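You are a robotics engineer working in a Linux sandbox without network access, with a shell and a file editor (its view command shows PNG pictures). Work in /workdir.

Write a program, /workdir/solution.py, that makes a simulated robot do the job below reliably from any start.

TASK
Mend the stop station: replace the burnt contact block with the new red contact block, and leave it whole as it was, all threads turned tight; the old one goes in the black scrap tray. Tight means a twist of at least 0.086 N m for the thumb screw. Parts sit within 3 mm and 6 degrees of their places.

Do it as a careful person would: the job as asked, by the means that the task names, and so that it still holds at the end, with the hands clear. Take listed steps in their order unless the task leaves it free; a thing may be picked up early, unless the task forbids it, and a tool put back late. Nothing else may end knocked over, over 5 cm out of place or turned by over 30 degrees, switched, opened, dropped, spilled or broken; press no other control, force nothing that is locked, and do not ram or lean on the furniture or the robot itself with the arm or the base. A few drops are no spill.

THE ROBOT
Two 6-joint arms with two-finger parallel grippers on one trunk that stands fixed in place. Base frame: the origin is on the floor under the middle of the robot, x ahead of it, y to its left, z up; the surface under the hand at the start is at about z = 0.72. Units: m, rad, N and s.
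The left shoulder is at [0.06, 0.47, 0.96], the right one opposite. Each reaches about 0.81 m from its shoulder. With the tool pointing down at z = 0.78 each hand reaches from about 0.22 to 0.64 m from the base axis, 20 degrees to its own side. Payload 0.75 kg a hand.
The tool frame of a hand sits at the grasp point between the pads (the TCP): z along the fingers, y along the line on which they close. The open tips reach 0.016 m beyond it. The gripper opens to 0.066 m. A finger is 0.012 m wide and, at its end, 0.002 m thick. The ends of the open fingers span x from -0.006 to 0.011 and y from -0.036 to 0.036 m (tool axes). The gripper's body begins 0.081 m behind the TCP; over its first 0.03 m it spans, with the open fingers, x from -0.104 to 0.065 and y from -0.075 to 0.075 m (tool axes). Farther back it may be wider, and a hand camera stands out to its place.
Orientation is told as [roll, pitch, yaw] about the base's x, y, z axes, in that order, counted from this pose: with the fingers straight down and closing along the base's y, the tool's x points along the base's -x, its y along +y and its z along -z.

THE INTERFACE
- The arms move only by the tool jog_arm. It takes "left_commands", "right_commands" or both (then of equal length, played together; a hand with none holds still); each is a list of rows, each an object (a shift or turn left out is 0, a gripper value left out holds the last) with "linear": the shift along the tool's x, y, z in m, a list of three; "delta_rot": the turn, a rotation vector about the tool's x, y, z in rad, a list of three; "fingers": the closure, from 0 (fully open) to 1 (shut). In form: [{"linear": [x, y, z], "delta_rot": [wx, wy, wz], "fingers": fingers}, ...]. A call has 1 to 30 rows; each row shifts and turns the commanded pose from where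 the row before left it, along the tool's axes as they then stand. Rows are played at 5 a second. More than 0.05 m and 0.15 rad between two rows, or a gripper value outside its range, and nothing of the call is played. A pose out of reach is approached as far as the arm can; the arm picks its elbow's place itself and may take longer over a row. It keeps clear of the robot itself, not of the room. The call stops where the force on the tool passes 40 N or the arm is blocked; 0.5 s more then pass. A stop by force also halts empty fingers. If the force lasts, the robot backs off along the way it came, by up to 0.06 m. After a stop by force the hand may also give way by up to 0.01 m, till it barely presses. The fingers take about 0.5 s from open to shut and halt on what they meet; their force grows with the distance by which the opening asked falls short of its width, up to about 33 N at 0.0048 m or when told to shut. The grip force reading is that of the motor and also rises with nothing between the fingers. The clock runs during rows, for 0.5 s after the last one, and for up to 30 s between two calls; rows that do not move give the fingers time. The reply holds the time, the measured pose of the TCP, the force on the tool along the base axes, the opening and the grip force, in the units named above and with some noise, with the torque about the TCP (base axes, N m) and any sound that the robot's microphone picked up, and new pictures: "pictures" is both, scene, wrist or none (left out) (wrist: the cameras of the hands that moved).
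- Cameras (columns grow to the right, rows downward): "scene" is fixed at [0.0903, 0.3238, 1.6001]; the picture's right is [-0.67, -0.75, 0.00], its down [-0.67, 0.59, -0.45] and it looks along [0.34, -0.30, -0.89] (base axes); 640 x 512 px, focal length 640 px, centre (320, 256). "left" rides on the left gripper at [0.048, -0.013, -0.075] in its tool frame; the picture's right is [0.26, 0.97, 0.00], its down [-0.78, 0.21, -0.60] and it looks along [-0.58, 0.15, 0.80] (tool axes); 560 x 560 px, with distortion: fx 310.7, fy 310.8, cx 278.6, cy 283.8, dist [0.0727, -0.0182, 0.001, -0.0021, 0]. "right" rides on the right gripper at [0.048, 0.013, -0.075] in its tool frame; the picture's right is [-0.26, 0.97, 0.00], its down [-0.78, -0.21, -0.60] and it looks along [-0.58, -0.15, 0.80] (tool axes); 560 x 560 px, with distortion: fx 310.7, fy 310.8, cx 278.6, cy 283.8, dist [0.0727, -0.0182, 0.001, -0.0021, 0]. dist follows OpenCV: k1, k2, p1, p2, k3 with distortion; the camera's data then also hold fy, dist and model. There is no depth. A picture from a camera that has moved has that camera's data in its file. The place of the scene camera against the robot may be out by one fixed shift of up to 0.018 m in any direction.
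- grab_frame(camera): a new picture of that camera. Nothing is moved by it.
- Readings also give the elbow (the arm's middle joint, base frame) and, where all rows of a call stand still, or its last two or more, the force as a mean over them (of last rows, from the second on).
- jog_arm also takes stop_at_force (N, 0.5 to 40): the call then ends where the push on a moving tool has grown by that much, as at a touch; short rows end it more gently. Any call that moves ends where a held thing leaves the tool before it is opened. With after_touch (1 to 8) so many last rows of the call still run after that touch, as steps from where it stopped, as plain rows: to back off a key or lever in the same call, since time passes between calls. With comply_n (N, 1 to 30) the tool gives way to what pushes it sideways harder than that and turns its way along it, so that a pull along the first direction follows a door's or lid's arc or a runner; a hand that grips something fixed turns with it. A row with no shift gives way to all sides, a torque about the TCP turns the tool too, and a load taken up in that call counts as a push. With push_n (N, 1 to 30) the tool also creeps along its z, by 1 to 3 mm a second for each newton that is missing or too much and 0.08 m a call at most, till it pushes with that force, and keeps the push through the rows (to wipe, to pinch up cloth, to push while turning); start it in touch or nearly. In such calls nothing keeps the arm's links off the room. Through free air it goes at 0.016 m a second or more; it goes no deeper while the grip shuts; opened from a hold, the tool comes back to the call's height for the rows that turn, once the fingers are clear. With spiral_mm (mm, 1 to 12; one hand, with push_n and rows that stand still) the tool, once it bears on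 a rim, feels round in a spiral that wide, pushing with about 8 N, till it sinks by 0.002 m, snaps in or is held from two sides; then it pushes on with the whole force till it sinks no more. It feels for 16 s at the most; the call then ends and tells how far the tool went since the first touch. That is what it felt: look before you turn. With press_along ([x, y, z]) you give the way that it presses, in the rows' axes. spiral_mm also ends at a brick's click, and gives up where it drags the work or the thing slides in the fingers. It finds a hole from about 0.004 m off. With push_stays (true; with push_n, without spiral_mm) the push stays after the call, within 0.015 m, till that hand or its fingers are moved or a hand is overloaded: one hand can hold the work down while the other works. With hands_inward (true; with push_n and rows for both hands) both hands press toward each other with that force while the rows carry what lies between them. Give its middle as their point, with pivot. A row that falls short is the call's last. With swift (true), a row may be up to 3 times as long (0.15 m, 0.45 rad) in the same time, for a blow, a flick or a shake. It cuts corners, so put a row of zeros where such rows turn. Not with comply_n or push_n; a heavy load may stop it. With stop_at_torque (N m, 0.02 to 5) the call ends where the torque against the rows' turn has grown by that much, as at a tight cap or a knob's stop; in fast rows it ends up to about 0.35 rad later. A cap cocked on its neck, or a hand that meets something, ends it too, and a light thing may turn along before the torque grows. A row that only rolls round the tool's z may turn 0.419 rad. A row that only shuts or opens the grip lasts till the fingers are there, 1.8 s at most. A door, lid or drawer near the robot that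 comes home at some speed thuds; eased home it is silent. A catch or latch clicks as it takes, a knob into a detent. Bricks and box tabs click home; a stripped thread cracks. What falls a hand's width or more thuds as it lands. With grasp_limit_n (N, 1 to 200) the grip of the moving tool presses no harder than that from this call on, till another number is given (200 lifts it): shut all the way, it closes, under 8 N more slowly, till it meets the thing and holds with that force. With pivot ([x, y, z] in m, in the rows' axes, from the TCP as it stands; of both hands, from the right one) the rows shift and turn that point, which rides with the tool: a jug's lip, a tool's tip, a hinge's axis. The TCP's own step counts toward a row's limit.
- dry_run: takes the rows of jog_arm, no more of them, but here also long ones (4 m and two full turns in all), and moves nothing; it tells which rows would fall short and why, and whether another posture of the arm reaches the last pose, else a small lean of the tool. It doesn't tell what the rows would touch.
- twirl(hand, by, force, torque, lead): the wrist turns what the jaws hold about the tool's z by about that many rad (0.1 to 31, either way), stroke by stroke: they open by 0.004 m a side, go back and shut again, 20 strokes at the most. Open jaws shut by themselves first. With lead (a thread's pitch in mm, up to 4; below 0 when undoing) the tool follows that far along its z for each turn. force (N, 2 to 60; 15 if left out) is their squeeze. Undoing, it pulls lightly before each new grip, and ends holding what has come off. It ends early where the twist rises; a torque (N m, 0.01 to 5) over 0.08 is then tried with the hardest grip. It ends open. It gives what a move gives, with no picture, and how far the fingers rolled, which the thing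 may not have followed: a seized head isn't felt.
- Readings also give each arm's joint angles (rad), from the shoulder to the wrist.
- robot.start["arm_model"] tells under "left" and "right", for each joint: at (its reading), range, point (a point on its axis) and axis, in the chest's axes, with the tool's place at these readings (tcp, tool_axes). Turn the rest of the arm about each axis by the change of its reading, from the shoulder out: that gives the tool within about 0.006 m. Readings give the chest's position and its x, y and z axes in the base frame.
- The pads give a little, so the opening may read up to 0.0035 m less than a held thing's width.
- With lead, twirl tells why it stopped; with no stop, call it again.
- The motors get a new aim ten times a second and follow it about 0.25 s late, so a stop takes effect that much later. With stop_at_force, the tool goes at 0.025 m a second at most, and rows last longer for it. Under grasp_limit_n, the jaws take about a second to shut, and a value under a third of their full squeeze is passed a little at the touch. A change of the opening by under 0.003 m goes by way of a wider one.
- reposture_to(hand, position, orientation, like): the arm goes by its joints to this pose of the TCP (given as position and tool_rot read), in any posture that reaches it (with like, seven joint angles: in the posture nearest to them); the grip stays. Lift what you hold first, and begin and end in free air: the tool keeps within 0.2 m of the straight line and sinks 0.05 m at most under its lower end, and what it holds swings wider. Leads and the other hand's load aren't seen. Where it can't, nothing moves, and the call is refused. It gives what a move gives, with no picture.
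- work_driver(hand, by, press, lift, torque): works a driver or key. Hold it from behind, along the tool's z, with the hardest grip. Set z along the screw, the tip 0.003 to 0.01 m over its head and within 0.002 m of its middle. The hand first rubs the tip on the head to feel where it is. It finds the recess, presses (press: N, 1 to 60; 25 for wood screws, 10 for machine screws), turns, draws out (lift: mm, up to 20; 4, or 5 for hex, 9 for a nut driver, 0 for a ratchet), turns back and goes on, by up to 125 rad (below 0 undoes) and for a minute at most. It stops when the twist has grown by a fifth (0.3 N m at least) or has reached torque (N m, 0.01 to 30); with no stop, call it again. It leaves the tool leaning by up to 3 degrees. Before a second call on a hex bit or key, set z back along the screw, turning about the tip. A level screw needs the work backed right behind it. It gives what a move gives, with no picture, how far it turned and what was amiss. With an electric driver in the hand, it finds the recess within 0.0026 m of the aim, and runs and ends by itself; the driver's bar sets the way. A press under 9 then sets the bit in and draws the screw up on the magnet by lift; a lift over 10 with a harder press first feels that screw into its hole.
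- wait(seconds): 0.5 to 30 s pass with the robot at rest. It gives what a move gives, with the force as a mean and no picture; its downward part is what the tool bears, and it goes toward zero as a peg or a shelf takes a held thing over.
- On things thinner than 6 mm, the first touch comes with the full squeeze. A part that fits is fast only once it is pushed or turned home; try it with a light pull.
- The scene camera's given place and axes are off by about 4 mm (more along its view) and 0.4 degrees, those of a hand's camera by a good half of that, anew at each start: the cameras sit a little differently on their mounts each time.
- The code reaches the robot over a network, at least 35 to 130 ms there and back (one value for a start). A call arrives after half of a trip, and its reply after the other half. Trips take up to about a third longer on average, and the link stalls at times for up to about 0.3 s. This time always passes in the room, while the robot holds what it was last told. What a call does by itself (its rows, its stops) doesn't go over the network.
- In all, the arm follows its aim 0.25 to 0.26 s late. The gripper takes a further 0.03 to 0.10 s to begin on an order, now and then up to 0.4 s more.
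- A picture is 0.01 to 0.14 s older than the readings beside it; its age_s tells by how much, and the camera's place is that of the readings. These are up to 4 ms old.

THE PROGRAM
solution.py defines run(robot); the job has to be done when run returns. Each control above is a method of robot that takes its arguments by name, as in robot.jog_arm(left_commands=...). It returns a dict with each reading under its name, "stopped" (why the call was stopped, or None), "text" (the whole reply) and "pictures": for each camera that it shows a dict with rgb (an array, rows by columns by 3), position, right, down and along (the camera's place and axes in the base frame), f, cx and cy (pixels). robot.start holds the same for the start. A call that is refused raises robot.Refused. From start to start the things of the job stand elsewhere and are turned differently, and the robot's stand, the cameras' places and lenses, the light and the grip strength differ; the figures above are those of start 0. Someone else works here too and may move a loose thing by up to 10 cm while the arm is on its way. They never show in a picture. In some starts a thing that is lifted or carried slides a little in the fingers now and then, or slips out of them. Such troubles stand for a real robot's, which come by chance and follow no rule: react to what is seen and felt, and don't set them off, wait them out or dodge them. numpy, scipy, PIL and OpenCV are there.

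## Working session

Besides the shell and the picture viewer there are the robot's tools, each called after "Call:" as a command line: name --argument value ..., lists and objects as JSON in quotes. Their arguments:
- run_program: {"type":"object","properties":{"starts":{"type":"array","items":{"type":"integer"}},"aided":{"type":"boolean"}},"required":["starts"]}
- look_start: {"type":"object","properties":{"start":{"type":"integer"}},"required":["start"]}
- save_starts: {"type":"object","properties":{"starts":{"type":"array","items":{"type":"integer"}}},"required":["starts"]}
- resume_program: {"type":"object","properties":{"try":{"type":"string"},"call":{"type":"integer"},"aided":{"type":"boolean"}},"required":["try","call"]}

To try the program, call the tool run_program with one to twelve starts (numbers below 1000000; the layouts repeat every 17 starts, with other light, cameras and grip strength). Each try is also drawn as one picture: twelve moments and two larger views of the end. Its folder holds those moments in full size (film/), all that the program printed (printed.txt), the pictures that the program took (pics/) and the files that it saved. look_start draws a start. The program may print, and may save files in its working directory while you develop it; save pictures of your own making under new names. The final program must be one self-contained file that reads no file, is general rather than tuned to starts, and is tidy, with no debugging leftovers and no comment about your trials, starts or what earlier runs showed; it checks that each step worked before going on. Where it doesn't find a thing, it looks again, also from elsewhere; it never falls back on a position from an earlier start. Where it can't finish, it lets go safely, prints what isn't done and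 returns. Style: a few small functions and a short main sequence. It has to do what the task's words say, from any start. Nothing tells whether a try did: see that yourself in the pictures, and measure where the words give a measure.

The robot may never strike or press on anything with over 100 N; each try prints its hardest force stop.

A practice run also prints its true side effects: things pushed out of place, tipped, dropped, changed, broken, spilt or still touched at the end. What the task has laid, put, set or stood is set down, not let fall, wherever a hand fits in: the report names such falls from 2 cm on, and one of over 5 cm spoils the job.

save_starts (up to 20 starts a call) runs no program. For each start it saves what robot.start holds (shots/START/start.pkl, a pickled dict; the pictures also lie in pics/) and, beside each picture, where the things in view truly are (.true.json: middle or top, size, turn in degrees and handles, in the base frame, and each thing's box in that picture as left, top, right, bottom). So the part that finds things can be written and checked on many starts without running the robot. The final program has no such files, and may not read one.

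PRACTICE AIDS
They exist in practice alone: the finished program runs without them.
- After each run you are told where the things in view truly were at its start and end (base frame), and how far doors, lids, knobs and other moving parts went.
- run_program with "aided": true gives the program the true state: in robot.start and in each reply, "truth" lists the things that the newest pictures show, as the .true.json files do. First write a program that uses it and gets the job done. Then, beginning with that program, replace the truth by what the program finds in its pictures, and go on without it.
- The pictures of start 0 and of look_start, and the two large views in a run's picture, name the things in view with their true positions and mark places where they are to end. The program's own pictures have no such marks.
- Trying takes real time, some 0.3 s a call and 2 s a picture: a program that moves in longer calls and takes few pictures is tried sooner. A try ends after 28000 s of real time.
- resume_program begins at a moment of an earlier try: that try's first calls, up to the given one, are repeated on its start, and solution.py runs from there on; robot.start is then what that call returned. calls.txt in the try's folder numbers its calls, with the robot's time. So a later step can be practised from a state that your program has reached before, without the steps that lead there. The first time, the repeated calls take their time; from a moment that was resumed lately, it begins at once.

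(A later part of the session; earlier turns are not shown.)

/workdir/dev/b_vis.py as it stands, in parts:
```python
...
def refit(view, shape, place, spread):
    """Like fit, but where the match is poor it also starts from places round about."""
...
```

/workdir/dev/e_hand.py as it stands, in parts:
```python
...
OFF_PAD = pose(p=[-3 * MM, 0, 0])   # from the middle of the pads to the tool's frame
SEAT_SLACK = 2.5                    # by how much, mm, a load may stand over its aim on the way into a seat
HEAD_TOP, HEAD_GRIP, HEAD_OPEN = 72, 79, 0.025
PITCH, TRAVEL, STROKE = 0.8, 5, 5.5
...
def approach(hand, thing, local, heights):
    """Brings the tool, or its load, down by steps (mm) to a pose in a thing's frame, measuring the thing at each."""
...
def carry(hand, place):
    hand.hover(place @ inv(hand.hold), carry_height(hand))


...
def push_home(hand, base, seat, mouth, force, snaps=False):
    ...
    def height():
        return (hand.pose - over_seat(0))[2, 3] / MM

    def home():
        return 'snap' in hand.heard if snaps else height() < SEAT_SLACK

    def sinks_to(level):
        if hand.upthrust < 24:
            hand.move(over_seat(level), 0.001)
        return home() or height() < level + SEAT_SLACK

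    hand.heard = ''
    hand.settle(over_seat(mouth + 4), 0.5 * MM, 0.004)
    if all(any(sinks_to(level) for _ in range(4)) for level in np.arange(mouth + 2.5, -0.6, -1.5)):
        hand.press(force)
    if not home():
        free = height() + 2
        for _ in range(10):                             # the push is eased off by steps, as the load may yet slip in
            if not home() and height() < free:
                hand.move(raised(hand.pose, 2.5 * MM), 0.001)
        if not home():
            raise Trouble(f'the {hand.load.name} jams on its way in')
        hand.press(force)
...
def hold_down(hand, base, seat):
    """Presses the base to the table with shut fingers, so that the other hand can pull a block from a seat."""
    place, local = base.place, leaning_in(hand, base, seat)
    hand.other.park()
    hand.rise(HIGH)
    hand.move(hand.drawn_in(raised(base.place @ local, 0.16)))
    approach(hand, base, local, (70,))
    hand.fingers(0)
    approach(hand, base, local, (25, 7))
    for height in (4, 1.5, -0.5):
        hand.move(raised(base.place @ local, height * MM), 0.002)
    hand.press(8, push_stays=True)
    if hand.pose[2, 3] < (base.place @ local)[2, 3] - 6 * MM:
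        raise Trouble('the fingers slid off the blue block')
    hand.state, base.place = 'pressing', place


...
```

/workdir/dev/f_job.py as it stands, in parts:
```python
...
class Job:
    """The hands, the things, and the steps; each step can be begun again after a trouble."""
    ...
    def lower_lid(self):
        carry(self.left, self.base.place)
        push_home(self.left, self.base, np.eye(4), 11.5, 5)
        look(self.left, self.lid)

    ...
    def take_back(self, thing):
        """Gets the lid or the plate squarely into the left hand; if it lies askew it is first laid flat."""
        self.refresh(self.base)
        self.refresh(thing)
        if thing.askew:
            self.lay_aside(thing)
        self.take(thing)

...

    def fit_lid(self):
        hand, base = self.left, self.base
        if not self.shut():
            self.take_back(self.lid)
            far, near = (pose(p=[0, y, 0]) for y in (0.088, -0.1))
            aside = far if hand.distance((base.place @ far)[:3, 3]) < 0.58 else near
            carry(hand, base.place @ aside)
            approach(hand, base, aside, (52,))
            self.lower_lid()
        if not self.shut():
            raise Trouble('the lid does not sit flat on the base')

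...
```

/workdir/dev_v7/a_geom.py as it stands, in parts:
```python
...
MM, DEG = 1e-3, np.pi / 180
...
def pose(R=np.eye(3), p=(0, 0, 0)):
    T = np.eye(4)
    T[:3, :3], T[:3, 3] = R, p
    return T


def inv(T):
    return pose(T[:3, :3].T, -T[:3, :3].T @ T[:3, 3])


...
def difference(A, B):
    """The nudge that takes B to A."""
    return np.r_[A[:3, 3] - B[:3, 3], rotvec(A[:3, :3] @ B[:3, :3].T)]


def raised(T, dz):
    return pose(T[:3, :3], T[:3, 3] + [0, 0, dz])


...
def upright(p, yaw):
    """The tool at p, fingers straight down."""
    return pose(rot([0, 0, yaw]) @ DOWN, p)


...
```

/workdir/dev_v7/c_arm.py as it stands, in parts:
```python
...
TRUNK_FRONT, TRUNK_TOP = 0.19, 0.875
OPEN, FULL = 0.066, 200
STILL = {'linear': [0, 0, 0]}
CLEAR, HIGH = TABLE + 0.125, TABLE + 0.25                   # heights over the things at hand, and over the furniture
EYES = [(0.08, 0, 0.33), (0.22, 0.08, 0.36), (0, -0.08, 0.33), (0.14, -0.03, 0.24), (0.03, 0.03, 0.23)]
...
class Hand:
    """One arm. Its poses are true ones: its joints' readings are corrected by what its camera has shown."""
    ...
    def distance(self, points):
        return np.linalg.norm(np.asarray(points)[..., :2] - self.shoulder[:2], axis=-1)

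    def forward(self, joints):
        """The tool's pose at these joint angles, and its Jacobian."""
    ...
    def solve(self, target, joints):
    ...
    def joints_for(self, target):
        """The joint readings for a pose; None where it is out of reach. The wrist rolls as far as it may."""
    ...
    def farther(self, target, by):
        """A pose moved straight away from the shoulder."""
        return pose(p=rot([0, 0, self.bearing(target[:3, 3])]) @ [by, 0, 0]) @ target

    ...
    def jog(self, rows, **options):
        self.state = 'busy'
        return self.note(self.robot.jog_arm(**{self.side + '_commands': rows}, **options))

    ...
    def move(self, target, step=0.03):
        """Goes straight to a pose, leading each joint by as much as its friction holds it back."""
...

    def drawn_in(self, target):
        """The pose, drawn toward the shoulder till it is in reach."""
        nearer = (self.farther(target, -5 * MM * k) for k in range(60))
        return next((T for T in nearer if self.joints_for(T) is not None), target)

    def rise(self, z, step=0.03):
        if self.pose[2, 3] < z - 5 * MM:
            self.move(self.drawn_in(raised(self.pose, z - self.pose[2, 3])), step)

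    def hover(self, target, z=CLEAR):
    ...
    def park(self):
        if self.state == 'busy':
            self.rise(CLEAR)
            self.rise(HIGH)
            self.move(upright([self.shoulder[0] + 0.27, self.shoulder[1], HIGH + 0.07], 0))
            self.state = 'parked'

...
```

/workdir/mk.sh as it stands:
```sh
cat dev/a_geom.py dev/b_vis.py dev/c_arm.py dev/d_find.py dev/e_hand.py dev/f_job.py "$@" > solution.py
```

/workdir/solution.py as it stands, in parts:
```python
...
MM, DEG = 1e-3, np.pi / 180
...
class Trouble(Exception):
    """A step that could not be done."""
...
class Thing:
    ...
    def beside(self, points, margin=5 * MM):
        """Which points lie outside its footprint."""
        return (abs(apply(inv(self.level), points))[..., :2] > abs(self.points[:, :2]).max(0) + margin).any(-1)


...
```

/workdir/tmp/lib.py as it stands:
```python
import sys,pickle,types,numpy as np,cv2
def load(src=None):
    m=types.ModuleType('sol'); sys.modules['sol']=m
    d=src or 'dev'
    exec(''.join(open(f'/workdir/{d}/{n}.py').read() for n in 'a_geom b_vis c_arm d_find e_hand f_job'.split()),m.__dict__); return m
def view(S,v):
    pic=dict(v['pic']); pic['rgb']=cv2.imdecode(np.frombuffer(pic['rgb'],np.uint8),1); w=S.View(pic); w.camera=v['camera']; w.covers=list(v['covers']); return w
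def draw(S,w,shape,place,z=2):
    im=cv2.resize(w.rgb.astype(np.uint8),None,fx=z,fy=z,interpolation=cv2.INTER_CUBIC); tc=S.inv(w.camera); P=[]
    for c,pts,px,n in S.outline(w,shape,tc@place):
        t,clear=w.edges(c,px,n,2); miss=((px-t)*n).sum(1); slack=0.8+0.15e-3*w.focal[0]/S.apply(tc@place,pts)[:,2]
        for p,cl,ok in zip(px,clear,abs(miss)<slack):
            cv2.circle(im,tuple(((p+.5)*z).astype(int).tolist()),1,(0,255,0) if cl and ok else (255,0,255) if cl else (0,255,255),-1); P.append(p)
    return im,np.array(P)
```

```bash
cd /workdir; for f in runs/04[67]*/log.txt runs/05*/log.txt runs/06*/log.txt; do awk '/STEP 15/,/STEP 16/' $f | grep "look .* base" | head -1 | sed "s|.*base|$(echo $f | cut -d/ -f2)|" | cut -c1-90; done | paste - - | cut -c1-200
```

```text
046_start340 0.99 [-2.4 -0.7 -1.4  0.2 -0.2 -0.1] at [0.361 0.187 0.719] -111 	046_start341 1.00 [-1.1 -1.4 -1.3  0.1  0.   0. ] at [0.344 0.067 0.719] -74 
046_start344 0.99 [-0.9 -1.6  0.8 -0.  -0.1 -0.1] at [ 0.352 -0.013  0.722] -131 	046_start346 0.98 [-2.1  0.7 -1.5 -0.   0.   0.1] at [0.413 0.183 0.719] -144 
046_start348 0.97 [-1.3 -0.6 -0.3  0.4  0.3  0.2] at [0.439 0.124 0.72 ] -114 	046_start350 0.99 [-0.4 -2.  -0.5  0.   0.2  0.2] at [ 0.375 -0.001  0.72 ] -74 
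046_start351 0.98 [-0.5  0.6 -0.4  0.3  0.2  0.1] at [0.393 0.067 0.72 ] -101 	046_start352 1.00 [-2.6 -0.9 -1.2 -0.1  0.3  0.1] at [0.383 0.138 0.719] -108 
046_start353 1.00 [-1.9 -0.5 -1.6 -0.3  0.2  0.1] at [0.378 0.117 0.719] -97 	046_start354 1.00 [-1.3 -0.2 -1.2  0.2  0.3  0.1] at [0.367 0.068 0.72 ] -91 
046_start356 0.98 [-0.8 -1.5  0.3  0.2  0.2  0.2] at [0.4   0.023 0.72 ] -99 	047_start358 1.00 [-0.5 -1.7 -0.9  0.2 -0.1  0. ] at [0.34  0.065 0.719] -76 
047_start359 0.98 [-1.4 -0.1 -0.4  0.6  0.3  0.1] at [0.365 0.039 0.72 ] -124 	047_start360 1.00 [-1.2 -0.9 -1.4  0.2 -0.1  0.1] at [0.405 0.148 0.719] -83 
047_start362 1.00 [-1.1 -0.7 -0.4  0.1  0.2 -0.1] at [0.332 0.145 0.72 ] -91 	047_start363 1.00 [-2.2  0.7 -1.8 -0.2 -0.   0. ] at [0.411 0.186 0.718] -141 
047_start364 0.99 [-1.1  1.   0.1 -0.  -0.5 -0.2] at [0.315 0.153 0.72 ] -90 	047_start365 0.98 [-0.7 -1.2 -0.3  0.5  0.   0.1] at [0.439 0.122 0.72 ] -116 
047_start366 0.96 [-0.  -1.9  0.3  0.  -0.1 -0.1] at [ 0.333 -0.001  0.721] -93 	047_start367 0.98 [-0.  -2.2  0.2  0.4 -0.2 -0.2] at [0.391 0.008 0.72 ] -72 
047_start370 0.99 [-2.  -1.4 -2.1 -0.2 -0.1  0.1] at [0.385 0.112 0.718] -94 	047_start371 0.97 [-1.  -0.3 -2.  -0.3 -0.3 -0.2] at [0.366 0.068 0.718] -93 
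047_start372 1.00 [-2.  -0.9 -1.6  0.1  0.1  0.1] at [0.37  0.134 0.719] -108 	052_start1004 1.00 [-1.1 -1.4 -1.9  0.  -0.   0.1] at [0.342 0.065 0.719] -76 true [0.343,
052_start1006 1.00 [-0.6 -0.4 -2.1 -0.  -0.4  0.1] at [0.409 0.148 0.719] -74 true [0.412,	052_start1007 1.00 [-1.1 -1.4  0.3  0.1 -0.2 -0.1] at [ 0.36  -0.014  0.721] -132 true [0.
052_start1010 0.99 [-2.4 -1.1 -0.1 -0.  -0.   0.1] at [0.314 0.153 0.719] -88 true [0.308,	057_start1015 1.00 [-1.9  0.2 -2.1 -0.1  0.1  0.1] at [0.382 0.132 0.718] -112 true [0.381
057_start1019 0.98 [-0.6 -1.5 -0.2  0.2  0.2  0.2] at [0.405 0.024 0.72 ] -97 true [0.399,	057_start1021 1.00 [-0.2 -1.2 -1.5  0.  -0.4 -0.1] at [0.341 0.063 0.719] -72 true [0.342,
057_start1023 0.98 [-1.  -0.9 -1.4  0.4 -0.1 -0.1] at [0.415 0.146 0.719] -74 true [0.419,	057_start1024 0.99 [-1.2 -1.   0.1  0.1  0.2  0.1] at [ 0.36  -0.011  0.721] -130 true [0.
057_start1032 1.00 [-1.7  0.2 -1.7 -0.2  0.2  0.3] at [0.39  0.133 0.718] -106 true [0.388	057_start1038 0.97 [-0.2 -0.1 -0.5  0.5 -0.4 -0.2] at [0.339 0.071 0.72 ] -76 true [0.341,
057_start1040 0.99 [-0.9 -0.9 -1.3  0.2 -0.3  0.2] at [0.413 0.147 0.719] -79 true [0.417,	061_start1057 0.99 [-1.3  0.1 -2.1  0.2 -0.2  0.2] at [0.415 0.147 0.718] -80 true [0.42, 
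061_start344 0.98 [-1.  -1.1  0.4  0.  -0.  -0.1] at [ 0.354 -0.007  0.721] -129 true [0.3	061_start353 1.00 [-1.7 -0.9 -1.5 -0.2  0.2 -0. ] at [0.379 0.12  0.719] -96 true [0.377, 
062_start1032 0.97 [-1.2 -0.2 -1.2 -0.   0.  -0.3] at [0.388 0.136 0.719] -105 true [0.386	062_start1038 1.00 [-1.1 -0.4 -1.8 -0.3 -0.3  0.2] at [0.395 0.124 0.719] -127 true [0.406
062_start1066 1.00 [-1.5 -0.7 -2.6 -1.5 -0.   0.7] at [0.386 0.14  0.719] -107 true [0.384	062_start350 0.98 [-0.4 -2.2 -0.7  0.   0.3  0.1] at [0.382 0.002 0.719] -72 true [0.375, 
063_start1032 1.00 [-2.5 -0.2 -2.4 -0.3  0.1 -0. ] at [0.382 0.134 0.718] -110 true [0.381	063_start1038 0.96 [-0.1 -0.8 -0.6  0.4 -0.3 -0.2] at [0.346 0.067 0.72 ] -73 true [0.347,
063_start1066 1.00 [-1.8 -0.  -2.6 -0.4 -0.5  0.1] at [0.387 0.135 0.718] -108 true [0.385	063_start350 0.98 [-0.1 -1.9 -0.4 -0.1  0.3  0. ] at [0.387 0.009 0.72 ] -73 true [0.38, 0
```

View /workdir/runs/063_start1066/film.png

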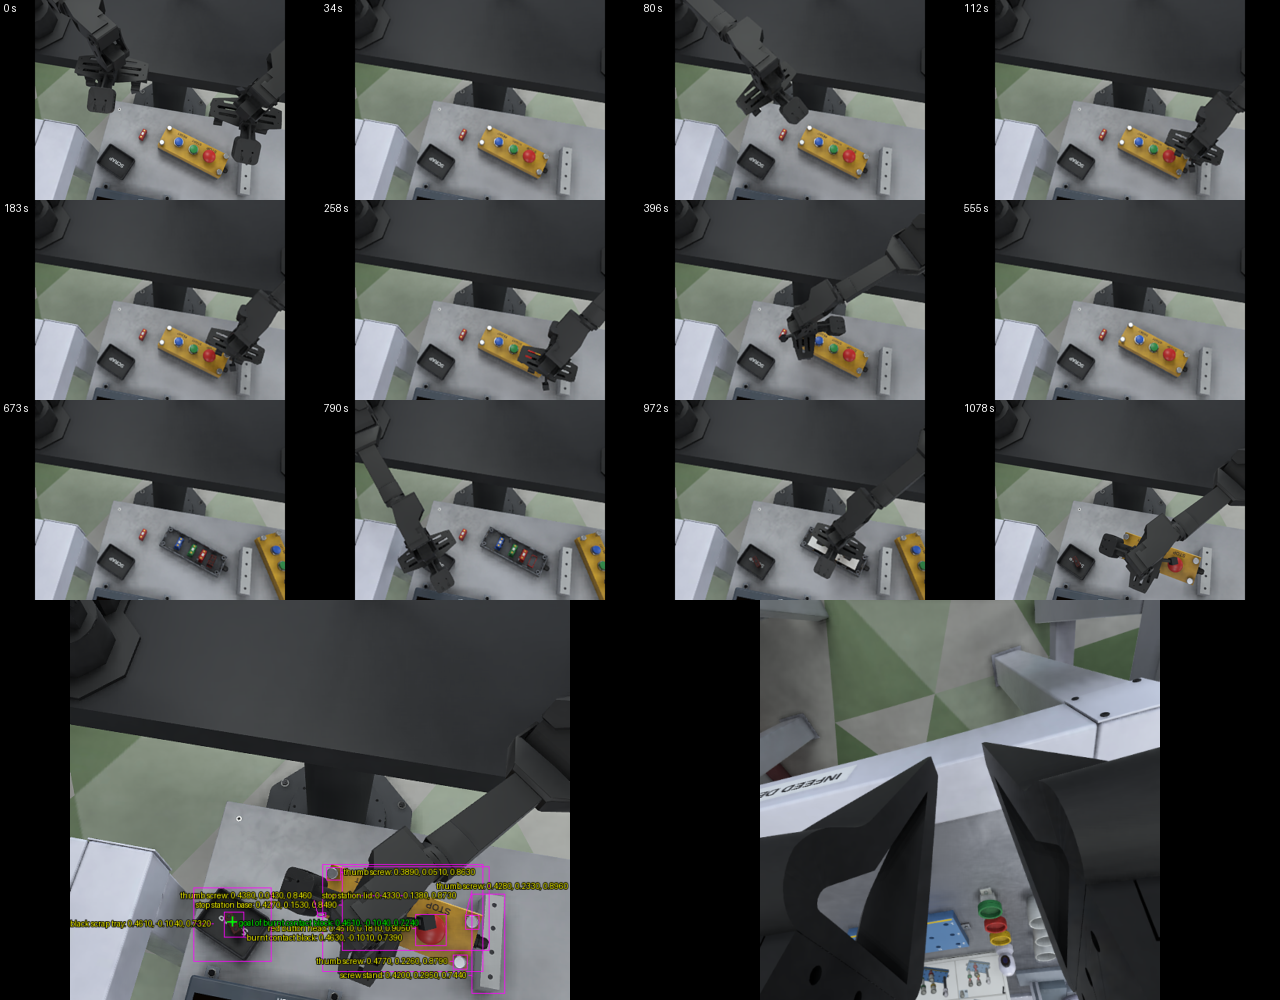

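```bash
cd /workdir; export OMP_NUM_THREADS=1; tail -22 runs/063_start1066/calls.txt | paste - - - -; ls runs/063_start1066/film; ls runs/063_start1066/pics | tail -4; python3 - <<'E'
import sys,glob; sys.path.insert(0,'tmp')
from lib import *
np.set_printoptions(precision=3,suppress=True,linewidth=200)
L=pickle.load(open('runs/063_start1066/log.pkl','rb')); v=L['views'][103]; print(v['joints'],np.degrees(v['offsets'])); print(v['camera']@np.linalg.inv(v['mount']))
print(np.array(L['start']['arm_model']['left']['range']))
fs=sorted(glob.glob('runs/063_start1066/film/*.png'))
ims=[cv2.imread(f) for f in fs[-3:]]+[cv2.imread(sorted(glob.glob('runs/063_start1066/pics/*left.png'))[-1])]
cv2.imwrite('tmp/m.png',np.hstack([cv2.resize(i,(int(i.shape[1]*480/i.shape[0]),480)) for i in ims]))
E
```

```text
578 1047.2 s jog_arm	579 1048.8 s jog_arm	580 1049.8 s jog_arm	581 1052.2 s jog_arm
582 1053.0 s jog_arm	583 1053.9 s jog_arm	584 1054.8 s jog_arm	585 1056.8 s jog_arm
586 1058.7 s jog_arm	587 1060.3 s jog_arm	588 1061.9 s jog_arm	589 1064.4 s jog_arm
590 1066.0 s jog_arm	591 1067.0 s jog_arm	592 1068.5 s jog_arm	593 1070.3 s jog_arm
594 1071.2 s jog_arm	595 1072.3 s jog_arm	596 1073.9 s jog_arm	597 1075.8 s jog_arm
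598 1077.0 s jog_arm	599 1078.4 s jog_arm		
00_0s.png
01_34s.png
02_80s.png
03_112s.png
04_183s.png
05_258s.png
06_396s.png
07_555s.png
08_673s.png
09_790s.png
10_972s.png
11_1078s.png
611_left.json
611_left.png
640_left.json
640_left.png
[ 0.751  0.804  1.042 -0.035  1.296 -1.137] [-1.461 -0.161 -0.182  2.332 -0.24  -2.282]
[[ 0.324  0.946  0.004  0.469]
 [ 0.946 -0.324 -0.011  0.105]
 [-0.01   0.007 -1.     0.846]
 [ 0.     0.     0.     1.   ]]
[[-3.054  3.054]
 [-1.815  1.222]
 [ 0.     0.   ]
 [ 0.035  3.107]
 [-3.054  3.054]
 [-1.833  2.199]
 [-3.054  3.054]]
```

View /workdir/tmp/m.png

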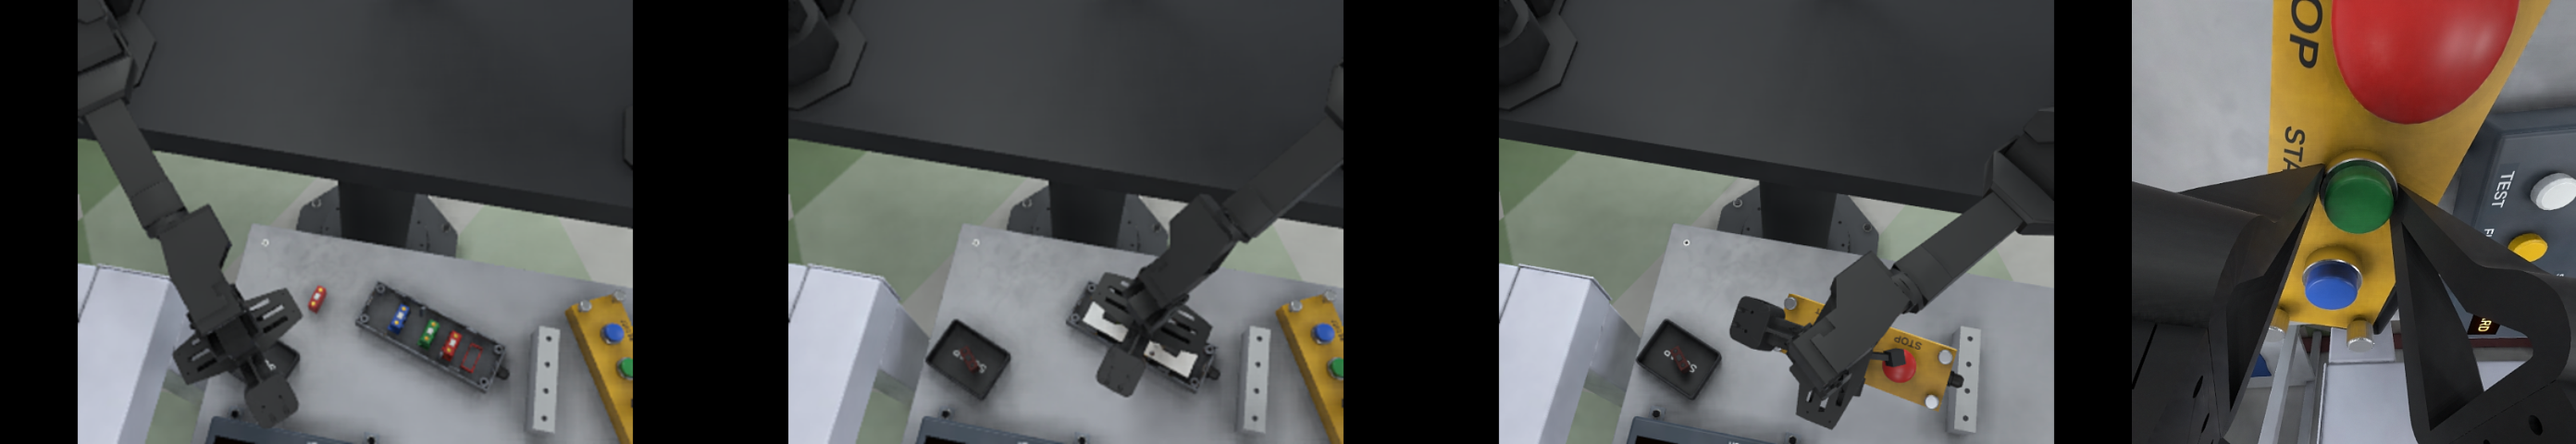

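```bash
cd /workdir; export OMP_NUM_THREADS=1; grep -l "passed its limit" runs/0[3-6]*/printed.txt; for f in $(grep -l "passed its limit" runs/04[6-9]*/log.txt runs/05*/log.txt); do echo $f; grep -B4 -A2 "! .*passed its" $f | cut -c1-150; done; python3 - <<'E'
import sys,glob,types; sys.path.insert(0,'tmp')
from lib import *
np.set_printoptions(precision=3,suppress=True,linewidth=200)
S=load(); L=pickle.load(open('runs/063_start1066/log.pkl','rb')); v=L['views'][103]
h=S.Hand(types.SimpleNamespace(start=L['start']),'left'); h.offsets=v['offsets']; h.joints=v['joints']; P=h.pose
def gain(j):
    J=h.forward(j)[1]; return np.linalg.norm(np.linalg.inv(J.T)[:3,1:3],axis=0)
for z in (.846,.866,.9,.93,.95,.97):
    T=h.drawn_in(S.raised(P,z-P[2,3])); j=h.joints_for(T); print(z,'%.3f'%h.distance(T[:3,3]),j,'N per Nm',gain(j))
s=np.array([[0.428,0.233,0.896],[0.477,0.226,0.879],[0.438,0.043,0.846],[0.389,0.051,0.863]]); m=np.c_[np.array(S.SCREWS)*1e-3,np.full(4,.047)]
R=S.Rotation.align_vectors(s-s.mean(0),m-m.mean(0))[0].as_matrix(); lid=S.pose(R,s.mean(0)-R@m.mean(0))
T=lid@S.upright([0,0,.075],0)@S.OFF_PAD; j=h.solve(T,v['joints']); print('end',j,S.difference(T,h.forward(j)[0]),gain(j))
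E
cat > tmp/probe2.py <<'E'

def run(robot):
    np.set_printoptions(precision=2,suppress=True)
    job=Job(robot); h=job.left; job.right.park(); h.park()
    for rep in range(2):
        h.move(upright([0.469,0.105,0.90],-108*DEG)); h.move(upright([0.469,0.105,0.866],-108*DEG))
        for z in ([.9,.92,.94,.955,.97] if rep==0 else [.97]):
            try: h.rise(z)
            except Trouble as t: print(str(t)[:90])
            r=h.jog([STILL]); print(z,h.pose[:3,3],h.joints,r['left_ft_force'])
    h.state='busy'; h.park()
E
sh mk.sh tmp/probe2.py
```

```text
runs/035_start36/printed.txt
runs/038_start268/printed.txt
runs/040_start268/printed.txt
runs/042_start268/printed.txt
runs/043_start268/printed.txt
runs/046_start350/printed.txt
runs/047_start362/printed.txt
runs/048_start362/printed.txt
runs/049_start1010/printed.txt
runs/062_start1038/printed.txt
runs/063_start1066/printed.txt
runs/046_start350/log.txt
1862.9   look 164 l lid 0.85 [-0.1  0.  -0.5 -0.1 -0.  -0. ] at [0.367 0.003 0.72 ] -79 
1871.7   look 165 l lid 0.81 [ 0.1 -0.1  0.  -0.   0.   0. ] at [0.367 0.003 0.72 ] -79 
1872.8   grasp left lid gap 29.6 off [-0.1 -0.4 -0.2 -0.2 -0.2 -0.2] lean 0
1875.6     move [-0.2  1.5 -2.3  0.4  0.1 -0. ] [-0.5, 0.2, -7.3]
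1885.5     ! left  stopped in row 2 (left hand): the force on the tool passed its limit at 40 N (the readings are from after the 
1885.5 TROUBLE the left hand was stopped in row 2 (left hand): the force on the tool passed its limit at 40 N (the readings are from after the stop); 
1900.5   spot 166 lid 0.8739211265259444 (array([ 0.399, -0.005,  0.72 ]), -72) 
runs/047_start362/log.txt
 754.8   rust_in 552 view 76
 754.8 STEP 13 fit_new [] real 787 cpu 31
 762.3   look 77 l new block 1.00 [ 1.1  0.6 -0.2  0.  -0.   0.1] at [0.275 0.08  0.72 ] 16 
 764.6   look 78 l new block 0.89 [ 0.3  0.3 -0.5 -0.   0.  -0. ] at [0.275 0.081 0.719] 16 
 769.8     ! left  stopped in row 1 (left hand): the force on the tool passed its limit at 44 N (the readings are from after the 
 769.8 TROUBLE the left hand was stopped in row 1 (left hand): the force on the tool passed its limit at 44 N (the readings are from after the stop); 
 779.8   look 79 l new block 1.00 [-0.4 -0.3  0.2  0.  -0.  -0. ] at [0.275 0.08  0.719] 16 
runs/048_start362/log.txt
 768.6     MOVE [-0.5 -0.1  3.8  0.2 -0.4  1.1] [-5.2, 6.1, 18.2] [0.14, -0.15, 0.29] rail [0.196 0.007 0.814] 
 769.4     MOVE [-0.4 -0.3  3.8  0.2 -0.5  1. ] [-8.3, 13.4, 23.0] [0.01, -0.26, 0.38] rail [0.196 0.007 0.814] 
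 770.4     MOVE [-0.2 -0.3  3.8  0.1 -0.3  0.6] [-8.5, 12.4, 31.0] [-0.18, -0.51, 0.41] rail [0.197 0.007 0.815] 
 771.2     MOVE [ 0.  -0.4  3.8 -0.  -0.3  0.4] [-9.4, 14.5, 36.1] [0.02, -0.47, 0.48] rail [0.197 0.007 0.815] 
 772.3     ! left  stopped in row 1 (left hand): the force on the tool passed its limit at 42 N (the readings are from after the 
 772.3 TROUBLE the left hand was stopped in row 1 (left hand): the force on the tool passed its limit at 42 N (the readings are from after the stop); 
 772.3     MOVE [-0.5 -0.7  3.8  0.  -0.2  0.3] [-0.2, -2.4, 1.7] [-0.13, -0.19, -0.05] rail [0.196 0.007 0.815] 
runs/056_start1021/log.txt
1827.2     ! left  stopped in row 7 (left hand): the force on the tool passed its limit at 40 N (the readings are from after the 
1827.2     ! right  stopped in row 7 (left hand): the force on the tool passed its limit at 40 N (the readings are from after the 
1853.9   spot scene lid 0  
1867.1   spot 0 lid 0.9377469118691991 (array([0.319, 0.049, 0.727]), -85) true [0.326, 0.063, 0.774] -86.0 tilt 8 screw 166
0.846 0.548 [ 0.751  0.805  1.042 -0.035  1.295 -1.137] N per Nm [4.368 8.044]
0.866 0.548 [ 0.751  0.783  1.014 -0.035  1.345 -1.137] N per Nm [4.483 8.306]
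0.9 0.548 [ 0.751  0.756  0.949 -0.035  1.437 -1.136] N per Nm [4.782 8.981]
0.93 0.548 [ 0.751  0.743  0.871 -0.035  1.527 -1.136] N per Nm [5.231 9.967]
0.95 0.548 [ 0.751  0.743  0.806 -0.035  1.593 -1.136] N per Nm [ 5.712 11.003]
0.97 0.548 [ 0.751  0.751  0.724 -0.035  1.667 -1.135] N per Nm [ 6.489 12.649]
end [ 0.724  0.999  0.538  0.019  1.981 -1.025] [ 0. -0.  0.  0.  0. -0.] [ 9.753 19.408]
```

Call:
run_program --starts '[1066]' --aided true

```text
start 1066: the program ran to its end; ended at 33 s after 19 calls; force stops 0; side effects: none; picture: runs/064_start1066/film.png
truly, at the start (base frame, m): stop station base middle [0.394, 0.137, 0.741], turned -107.0 degrees; stop station lid middle [0.391, 0.129, 0.764], turned -107.0 degrees; red contact block middle [0.36, -0.038, 0.735], turned 74.0 degrees; red button head middle [0.406, 0.177, 0.789], turned -107.0 degrees; green button head middle [0.391, 0.129, 0.784], turned -107.0 degrees; blue button head middle [0.376, 0.081, 0.784], turned -107.0 degrees; thumb screw middle [0.395, 0.227, 0.762], turned -107.0 degrees; thumb screw middle [0.444, 0.212, 0.762], turned -107.0 degrees; thumb screw middle [0.338, 0.046, 0.762], turned -107.0 degrees; thumb screw middle [0.388, 0.03, 0.762], turned -107.0 degrees; black scrap tray top [0.461, -0.104, 0.724], turned -112.0 degrees; screw stand middle [0.42, 0.295, 0.744], turned -90.0 degrees; black scrap tray middle [0.461, -0.104, 0.732], turned -112.0 degrees; circuit board middle [0.58, 0.23, 0.729], turned -86.0 degrees; test button middle [0.592, 0.06, 0.772], slid to -0.0 (shut 0.0, open 0.004); flash button middle [0.592, 0.01, 0.772], slid to -0.0 (shut 0.0, open 0.004)
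truly, at the end (base frame, m): stop station base middle [0.394, 0.137, 0.741], turned -107.0 degrees; stop station lid middle [0.391, 0.129, 0.764], turned -107.0 degrees; red contact block middle [0.36, -0.038, 0.735], turned 74.0 degrees; red button head middle [0.406, 0.177, 0.789], turned -107.0 degrees; green button head middle [0.391, 0.129, 0.784], turned -107.0 degrees; blue button head middle [0.376, 0.081, 0.784], turned -107.0 degrees; thumb screw middle [0.395, 0.227, 0.762], turned -107.0 degrees; thumb screw middle [0.444, 0.212, 0.762], turned -107.0 degrees; thumb screw middle [0.338, 0.046, 0.762], turned -107.0 degrees; thumb screw middle [0.388, 0.03, 0.762], turned -107.0 degrees; black scrap tray top [0.461, -0.104, 0.724], turned -112.0 degrees; screw stand middle [0.42, 0.295, 0.744], turned -90.0 degrees; small white cup middle [0.58, 0.45, 0.759], turned -90.0 degrees; battery pack middle [0.62, 0.35, 0.731], turned -80.0 degrees; water bottle middle [0.68, 0.61, 0.826], turned -70.0 degrees
truly, parts that move: test button slides from 0 (shut) to 4 (open) mm: -0 at the start, -0 to -0 on the way, -0 at the end; flash button slides from 0 (shut) to 4 (open) mm: -0 at the start, -0 to -0 on the way, -0 at the end
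0.9 [0.47 0.11 0.89] [ 0.73  0.79  0.91 -0.01  1.47 -1.16] [4.3, -4.0, -4.4]
0.92 [0.47 0.11 0.92] [ 0.73  0.77  0.84 -0.    1.55 -1.16] [7.8, -9.6, -3.0]
0.94 [0.47 0.11 0.94] [ 0.73  0.76  0.8  -0.    1.6  -1.16] [-1.1, 0.3, -5.3]
0.955 [0.47 0.11 0.95] [ 0.73  0.77  0.74 -0.    1.66 -1.16] [-6.1, 5.3, -3.7]
0.97 [0.47 0.11 0.98] [ 0.73  0.78  0.65 -0.    1.73 -1.16] [-16.9, 14.1, -5.7]
0.97 [0.47 0.1  0.97] [ 0.73  0.75  0.71 -0.    1.67 -1.16] [1.6, -1.5, -5.1]
```

```bash
cd /workdir; export OMP_NUM_THREADS=1; python3 - <<'E'
import sys; sys.path.insert(0,'tmp')
from lib import *
np.set_printoptions(precision=2,suppress=True,linewidth=200)
S=load(); D=pickle.load(open('tmp/set.pkl','rb'))
held={(o['run'],o['k']):o['tag'][1] for o in D if o['tag'][0]=='held'}
for what in ('lid','plate'):
  E=[o for o in D if o['tag'][1]=='base' and held.get((o['run'],o['k']))==what]; print(what,len(E))
  for kz,kt in ((1,1),(.1,1),(.1,.2),(.03,.05)):
    R=[]
    for o in E:
        s,p=S.refit(view(S,o['v']),o['shape'],o['place'],o['spread']*[1,1,kz,kt,kt,1]); R.append([s,*(S.difference(p,o['place'])*[1e3,1e3,1e3,57.3,57.3,57.3])])
    R=np.array(R); print(kz,kt,'min share %.2f'%R[:,0].min(),'mean',R.mean(0),'sd',R.std(0),'max',abs(R[:,1:]).max(0))
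E
```

```text
lid 38
1 1 min share 0.96 mean [ 0.99 -1.19 -0.76 -0.56 -0.07  0.03  0.03] sd [0.01 0.66 0.78 0.92 0.12 0.23 0.14] max [2.57 2.23 2.18 0.27 0.58 0.35]
0.1 1 min share 0.86 mean [ 0.98 -0.59 -0.7  -0.01 -0.07 -0.32  0.09] sd [0.03 0.59 0.83 0.03 0.21 0.44 0.22] max [1.95 2.4  0.07 0.75 1.04 0.81]
0.1 0.2 min share 0.79 mean [ 0.96 -0.75 -0.65 -0.02 -0.   -0.02  0.18] sd [0.06 0.57 0.87 0.04 0.01 0.03 0.32] max [2.02 2.42 0.08 0.05 0.07 1.07]
0.03 0.05 min share 0.79 mean [ 0.95 -0.75 -0.65 -0.   -0.   -0.    0.19] sd [0.06 0.57 0.87 0.   0.   0.   0.33] max [2.02 2.45 0.01 0.   0.   1.09]
plate 26
1 1 min share 0.93 mean [ 0.98 -0.13 -0.06  0.36 -0.14 -0.06  0.01] sd [0.02 1.1  0.99 0.33 0.11 0.16 0.13] max [4.74 4.24 1.01 0.41 0.46 0.36]
0.1 1 min share 0.88 mean [ 0.97 -0.22 -0.14  0.06  0.08  0.2   0.02] sd [0.03 1.09 1.   0.05 0.21 0.36 0.13] max [4.7  4.25 0.16 0.58 1.2  0.38]
0.1 0.2 min share 0.62 mean [ 0.94 -0.14 -0.15  0.07  0.01  0.02  0.01] sd [0.1  1.11 1.   0.07 0.02 0.03 0.13] max [4.78 4.18 0.19 0.06 0.06 0.36]
0.03 0.05 min share 0.58 mean [ 0.93 -0.13 -0.13  0.01  0.    0.    0.02] sd [0.1  1.12 0.98 0.01 0.   0.   0.13] max [4.8  4.17 0.02 0.   0.   0.36]
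```

```bash
cd /workdir; export OMP_NUM_THREADS=1; python3 - <<'E'
def sub(f,a,b):
    s=open(f).read(); assert s.count(a)==1,(f,a); open(f,'w').write(s.replace(a,b))
e,j,c='dev/e_hand.py','dev/f_job.py','dev/c_arm.py'
sub(e,"if snaps else height() < SEAT_SLACK","if snaps else height() < mouth / 2")
sub(e,"return home() or height() < level + SEAT_SLACK","return 'snap' in hand.heard or height() < level + 2.5")
sub(e,"SEAT_SLACK = 2.5                    # by how much, mm, a load may stand over its aim on the way into a seat\n","")
sub(e,"-0.6, -1.5)):\n","-0.6, -1.5)) or home():\n")
sub(e,"    hand.rise(HIGH)\n","    hand.rise(HIGH, elbow=BENT)\n")
sub(c,"            self.rise(HIGH)\n","            self.rise(HIGH, elbow=BENT)\n")
sub(c,"OPEN, FULL = 0.066, 200\n","OPEN, FULL = 0.066, 200\nBENT = 0.9                                                  # with a straighter elbow, friction reads as a large force\n")
sub(c,'''    def drawn_in(self, target):
        """The pose, drawn toward the shoulder till it is in reach."""
        nearer = (self.farther(target, -5 * MM * k) for k in range(60))
        return next((T for T in nearer if self.joints_for(T) is not None), target)

    def rise(self, z, step=0.03):
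        if self.pose[2, 3] < z - 5 * MM:
            self.move(self.drawn_in(raised(self.pose, z - self.pose[2, 3])), step)
''','''    def drawn_in(self, target, elbow=0):
        """The pose, drawn toward the shoulder till it is in reach with the elbow bent at least this far."""
        for by in np.arange(0, 0.3, 5 * MM):
            joints = self.joints_for(self.farther(target, -by))
            if joints is not None and joints[2] > elbow:
                return self.farther(target, -by)
        return target

    def rise(self, z, step=0.03, elbow=0):
        if self.pose[2, 3] < z - 5 * MM:
            self.move(self.drawn_in(raised(self.pose, z - self.pose[2, 3]), elbow), step)
''')
sub(j,'''            self.take_back(self.lid)
            far, near = (pose(p=[0, y, 0]) for y in (0.088, -0.1))
            aside = far if hand.distance((base.place @ far)[:3, 3]) < 0.58 else near
            carry(hand, base.place @ aside)
            approach(hand, base, aside, (52,))
            self.lower_lid()
''','''            self.take_back(self.lid)
            self.look_past_lid()
            self.lower_lid()
''')
sub(j,'''    def fit_lid(self):
        hand, base = self.left, self.base
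''','''    def look_past_lid(self):
        """Measures the base with the lid held beside it. If the lid has just been on it, it may hang on the screws."""
        hand, base = self.left, self.base
        may_hang = not base.beside(hand.pose[:3, 3])
        far, near = (pose(p=[0, y, 0]) for y in (0.088, -0.1))
        aside = far if hand.distance((base.place @ far)[:3, 3]) < 0.58 else near
        carry(hand, base.place @ aside)
        try:
            approach(hand, base, aside, (52,))
        except Trouble:
            if base.sure or not may_hang:
                raise
        base.place, base.sure = base.level, True

    def fit_lid(self):
''')
E
cat > tmp/opt.py <<'E'

_rel=release
INJ={'n':0}
def release(hand,rest):
    if NOW['step']=='fit_lid' and not INJ['n'] and not hand.lost:
        INJ['n']=1; raise Trouble('INJECTED false jam of the lid')
    return _rel(hand,rest)
E
sh mk.sh dev/dbg.py tmp/opt.py; python3 -c "import ast;ast.parse(open('solution.py').read())"; awk 'length>120' dev/[a-f]_*.py
```

```text
(no output)
```

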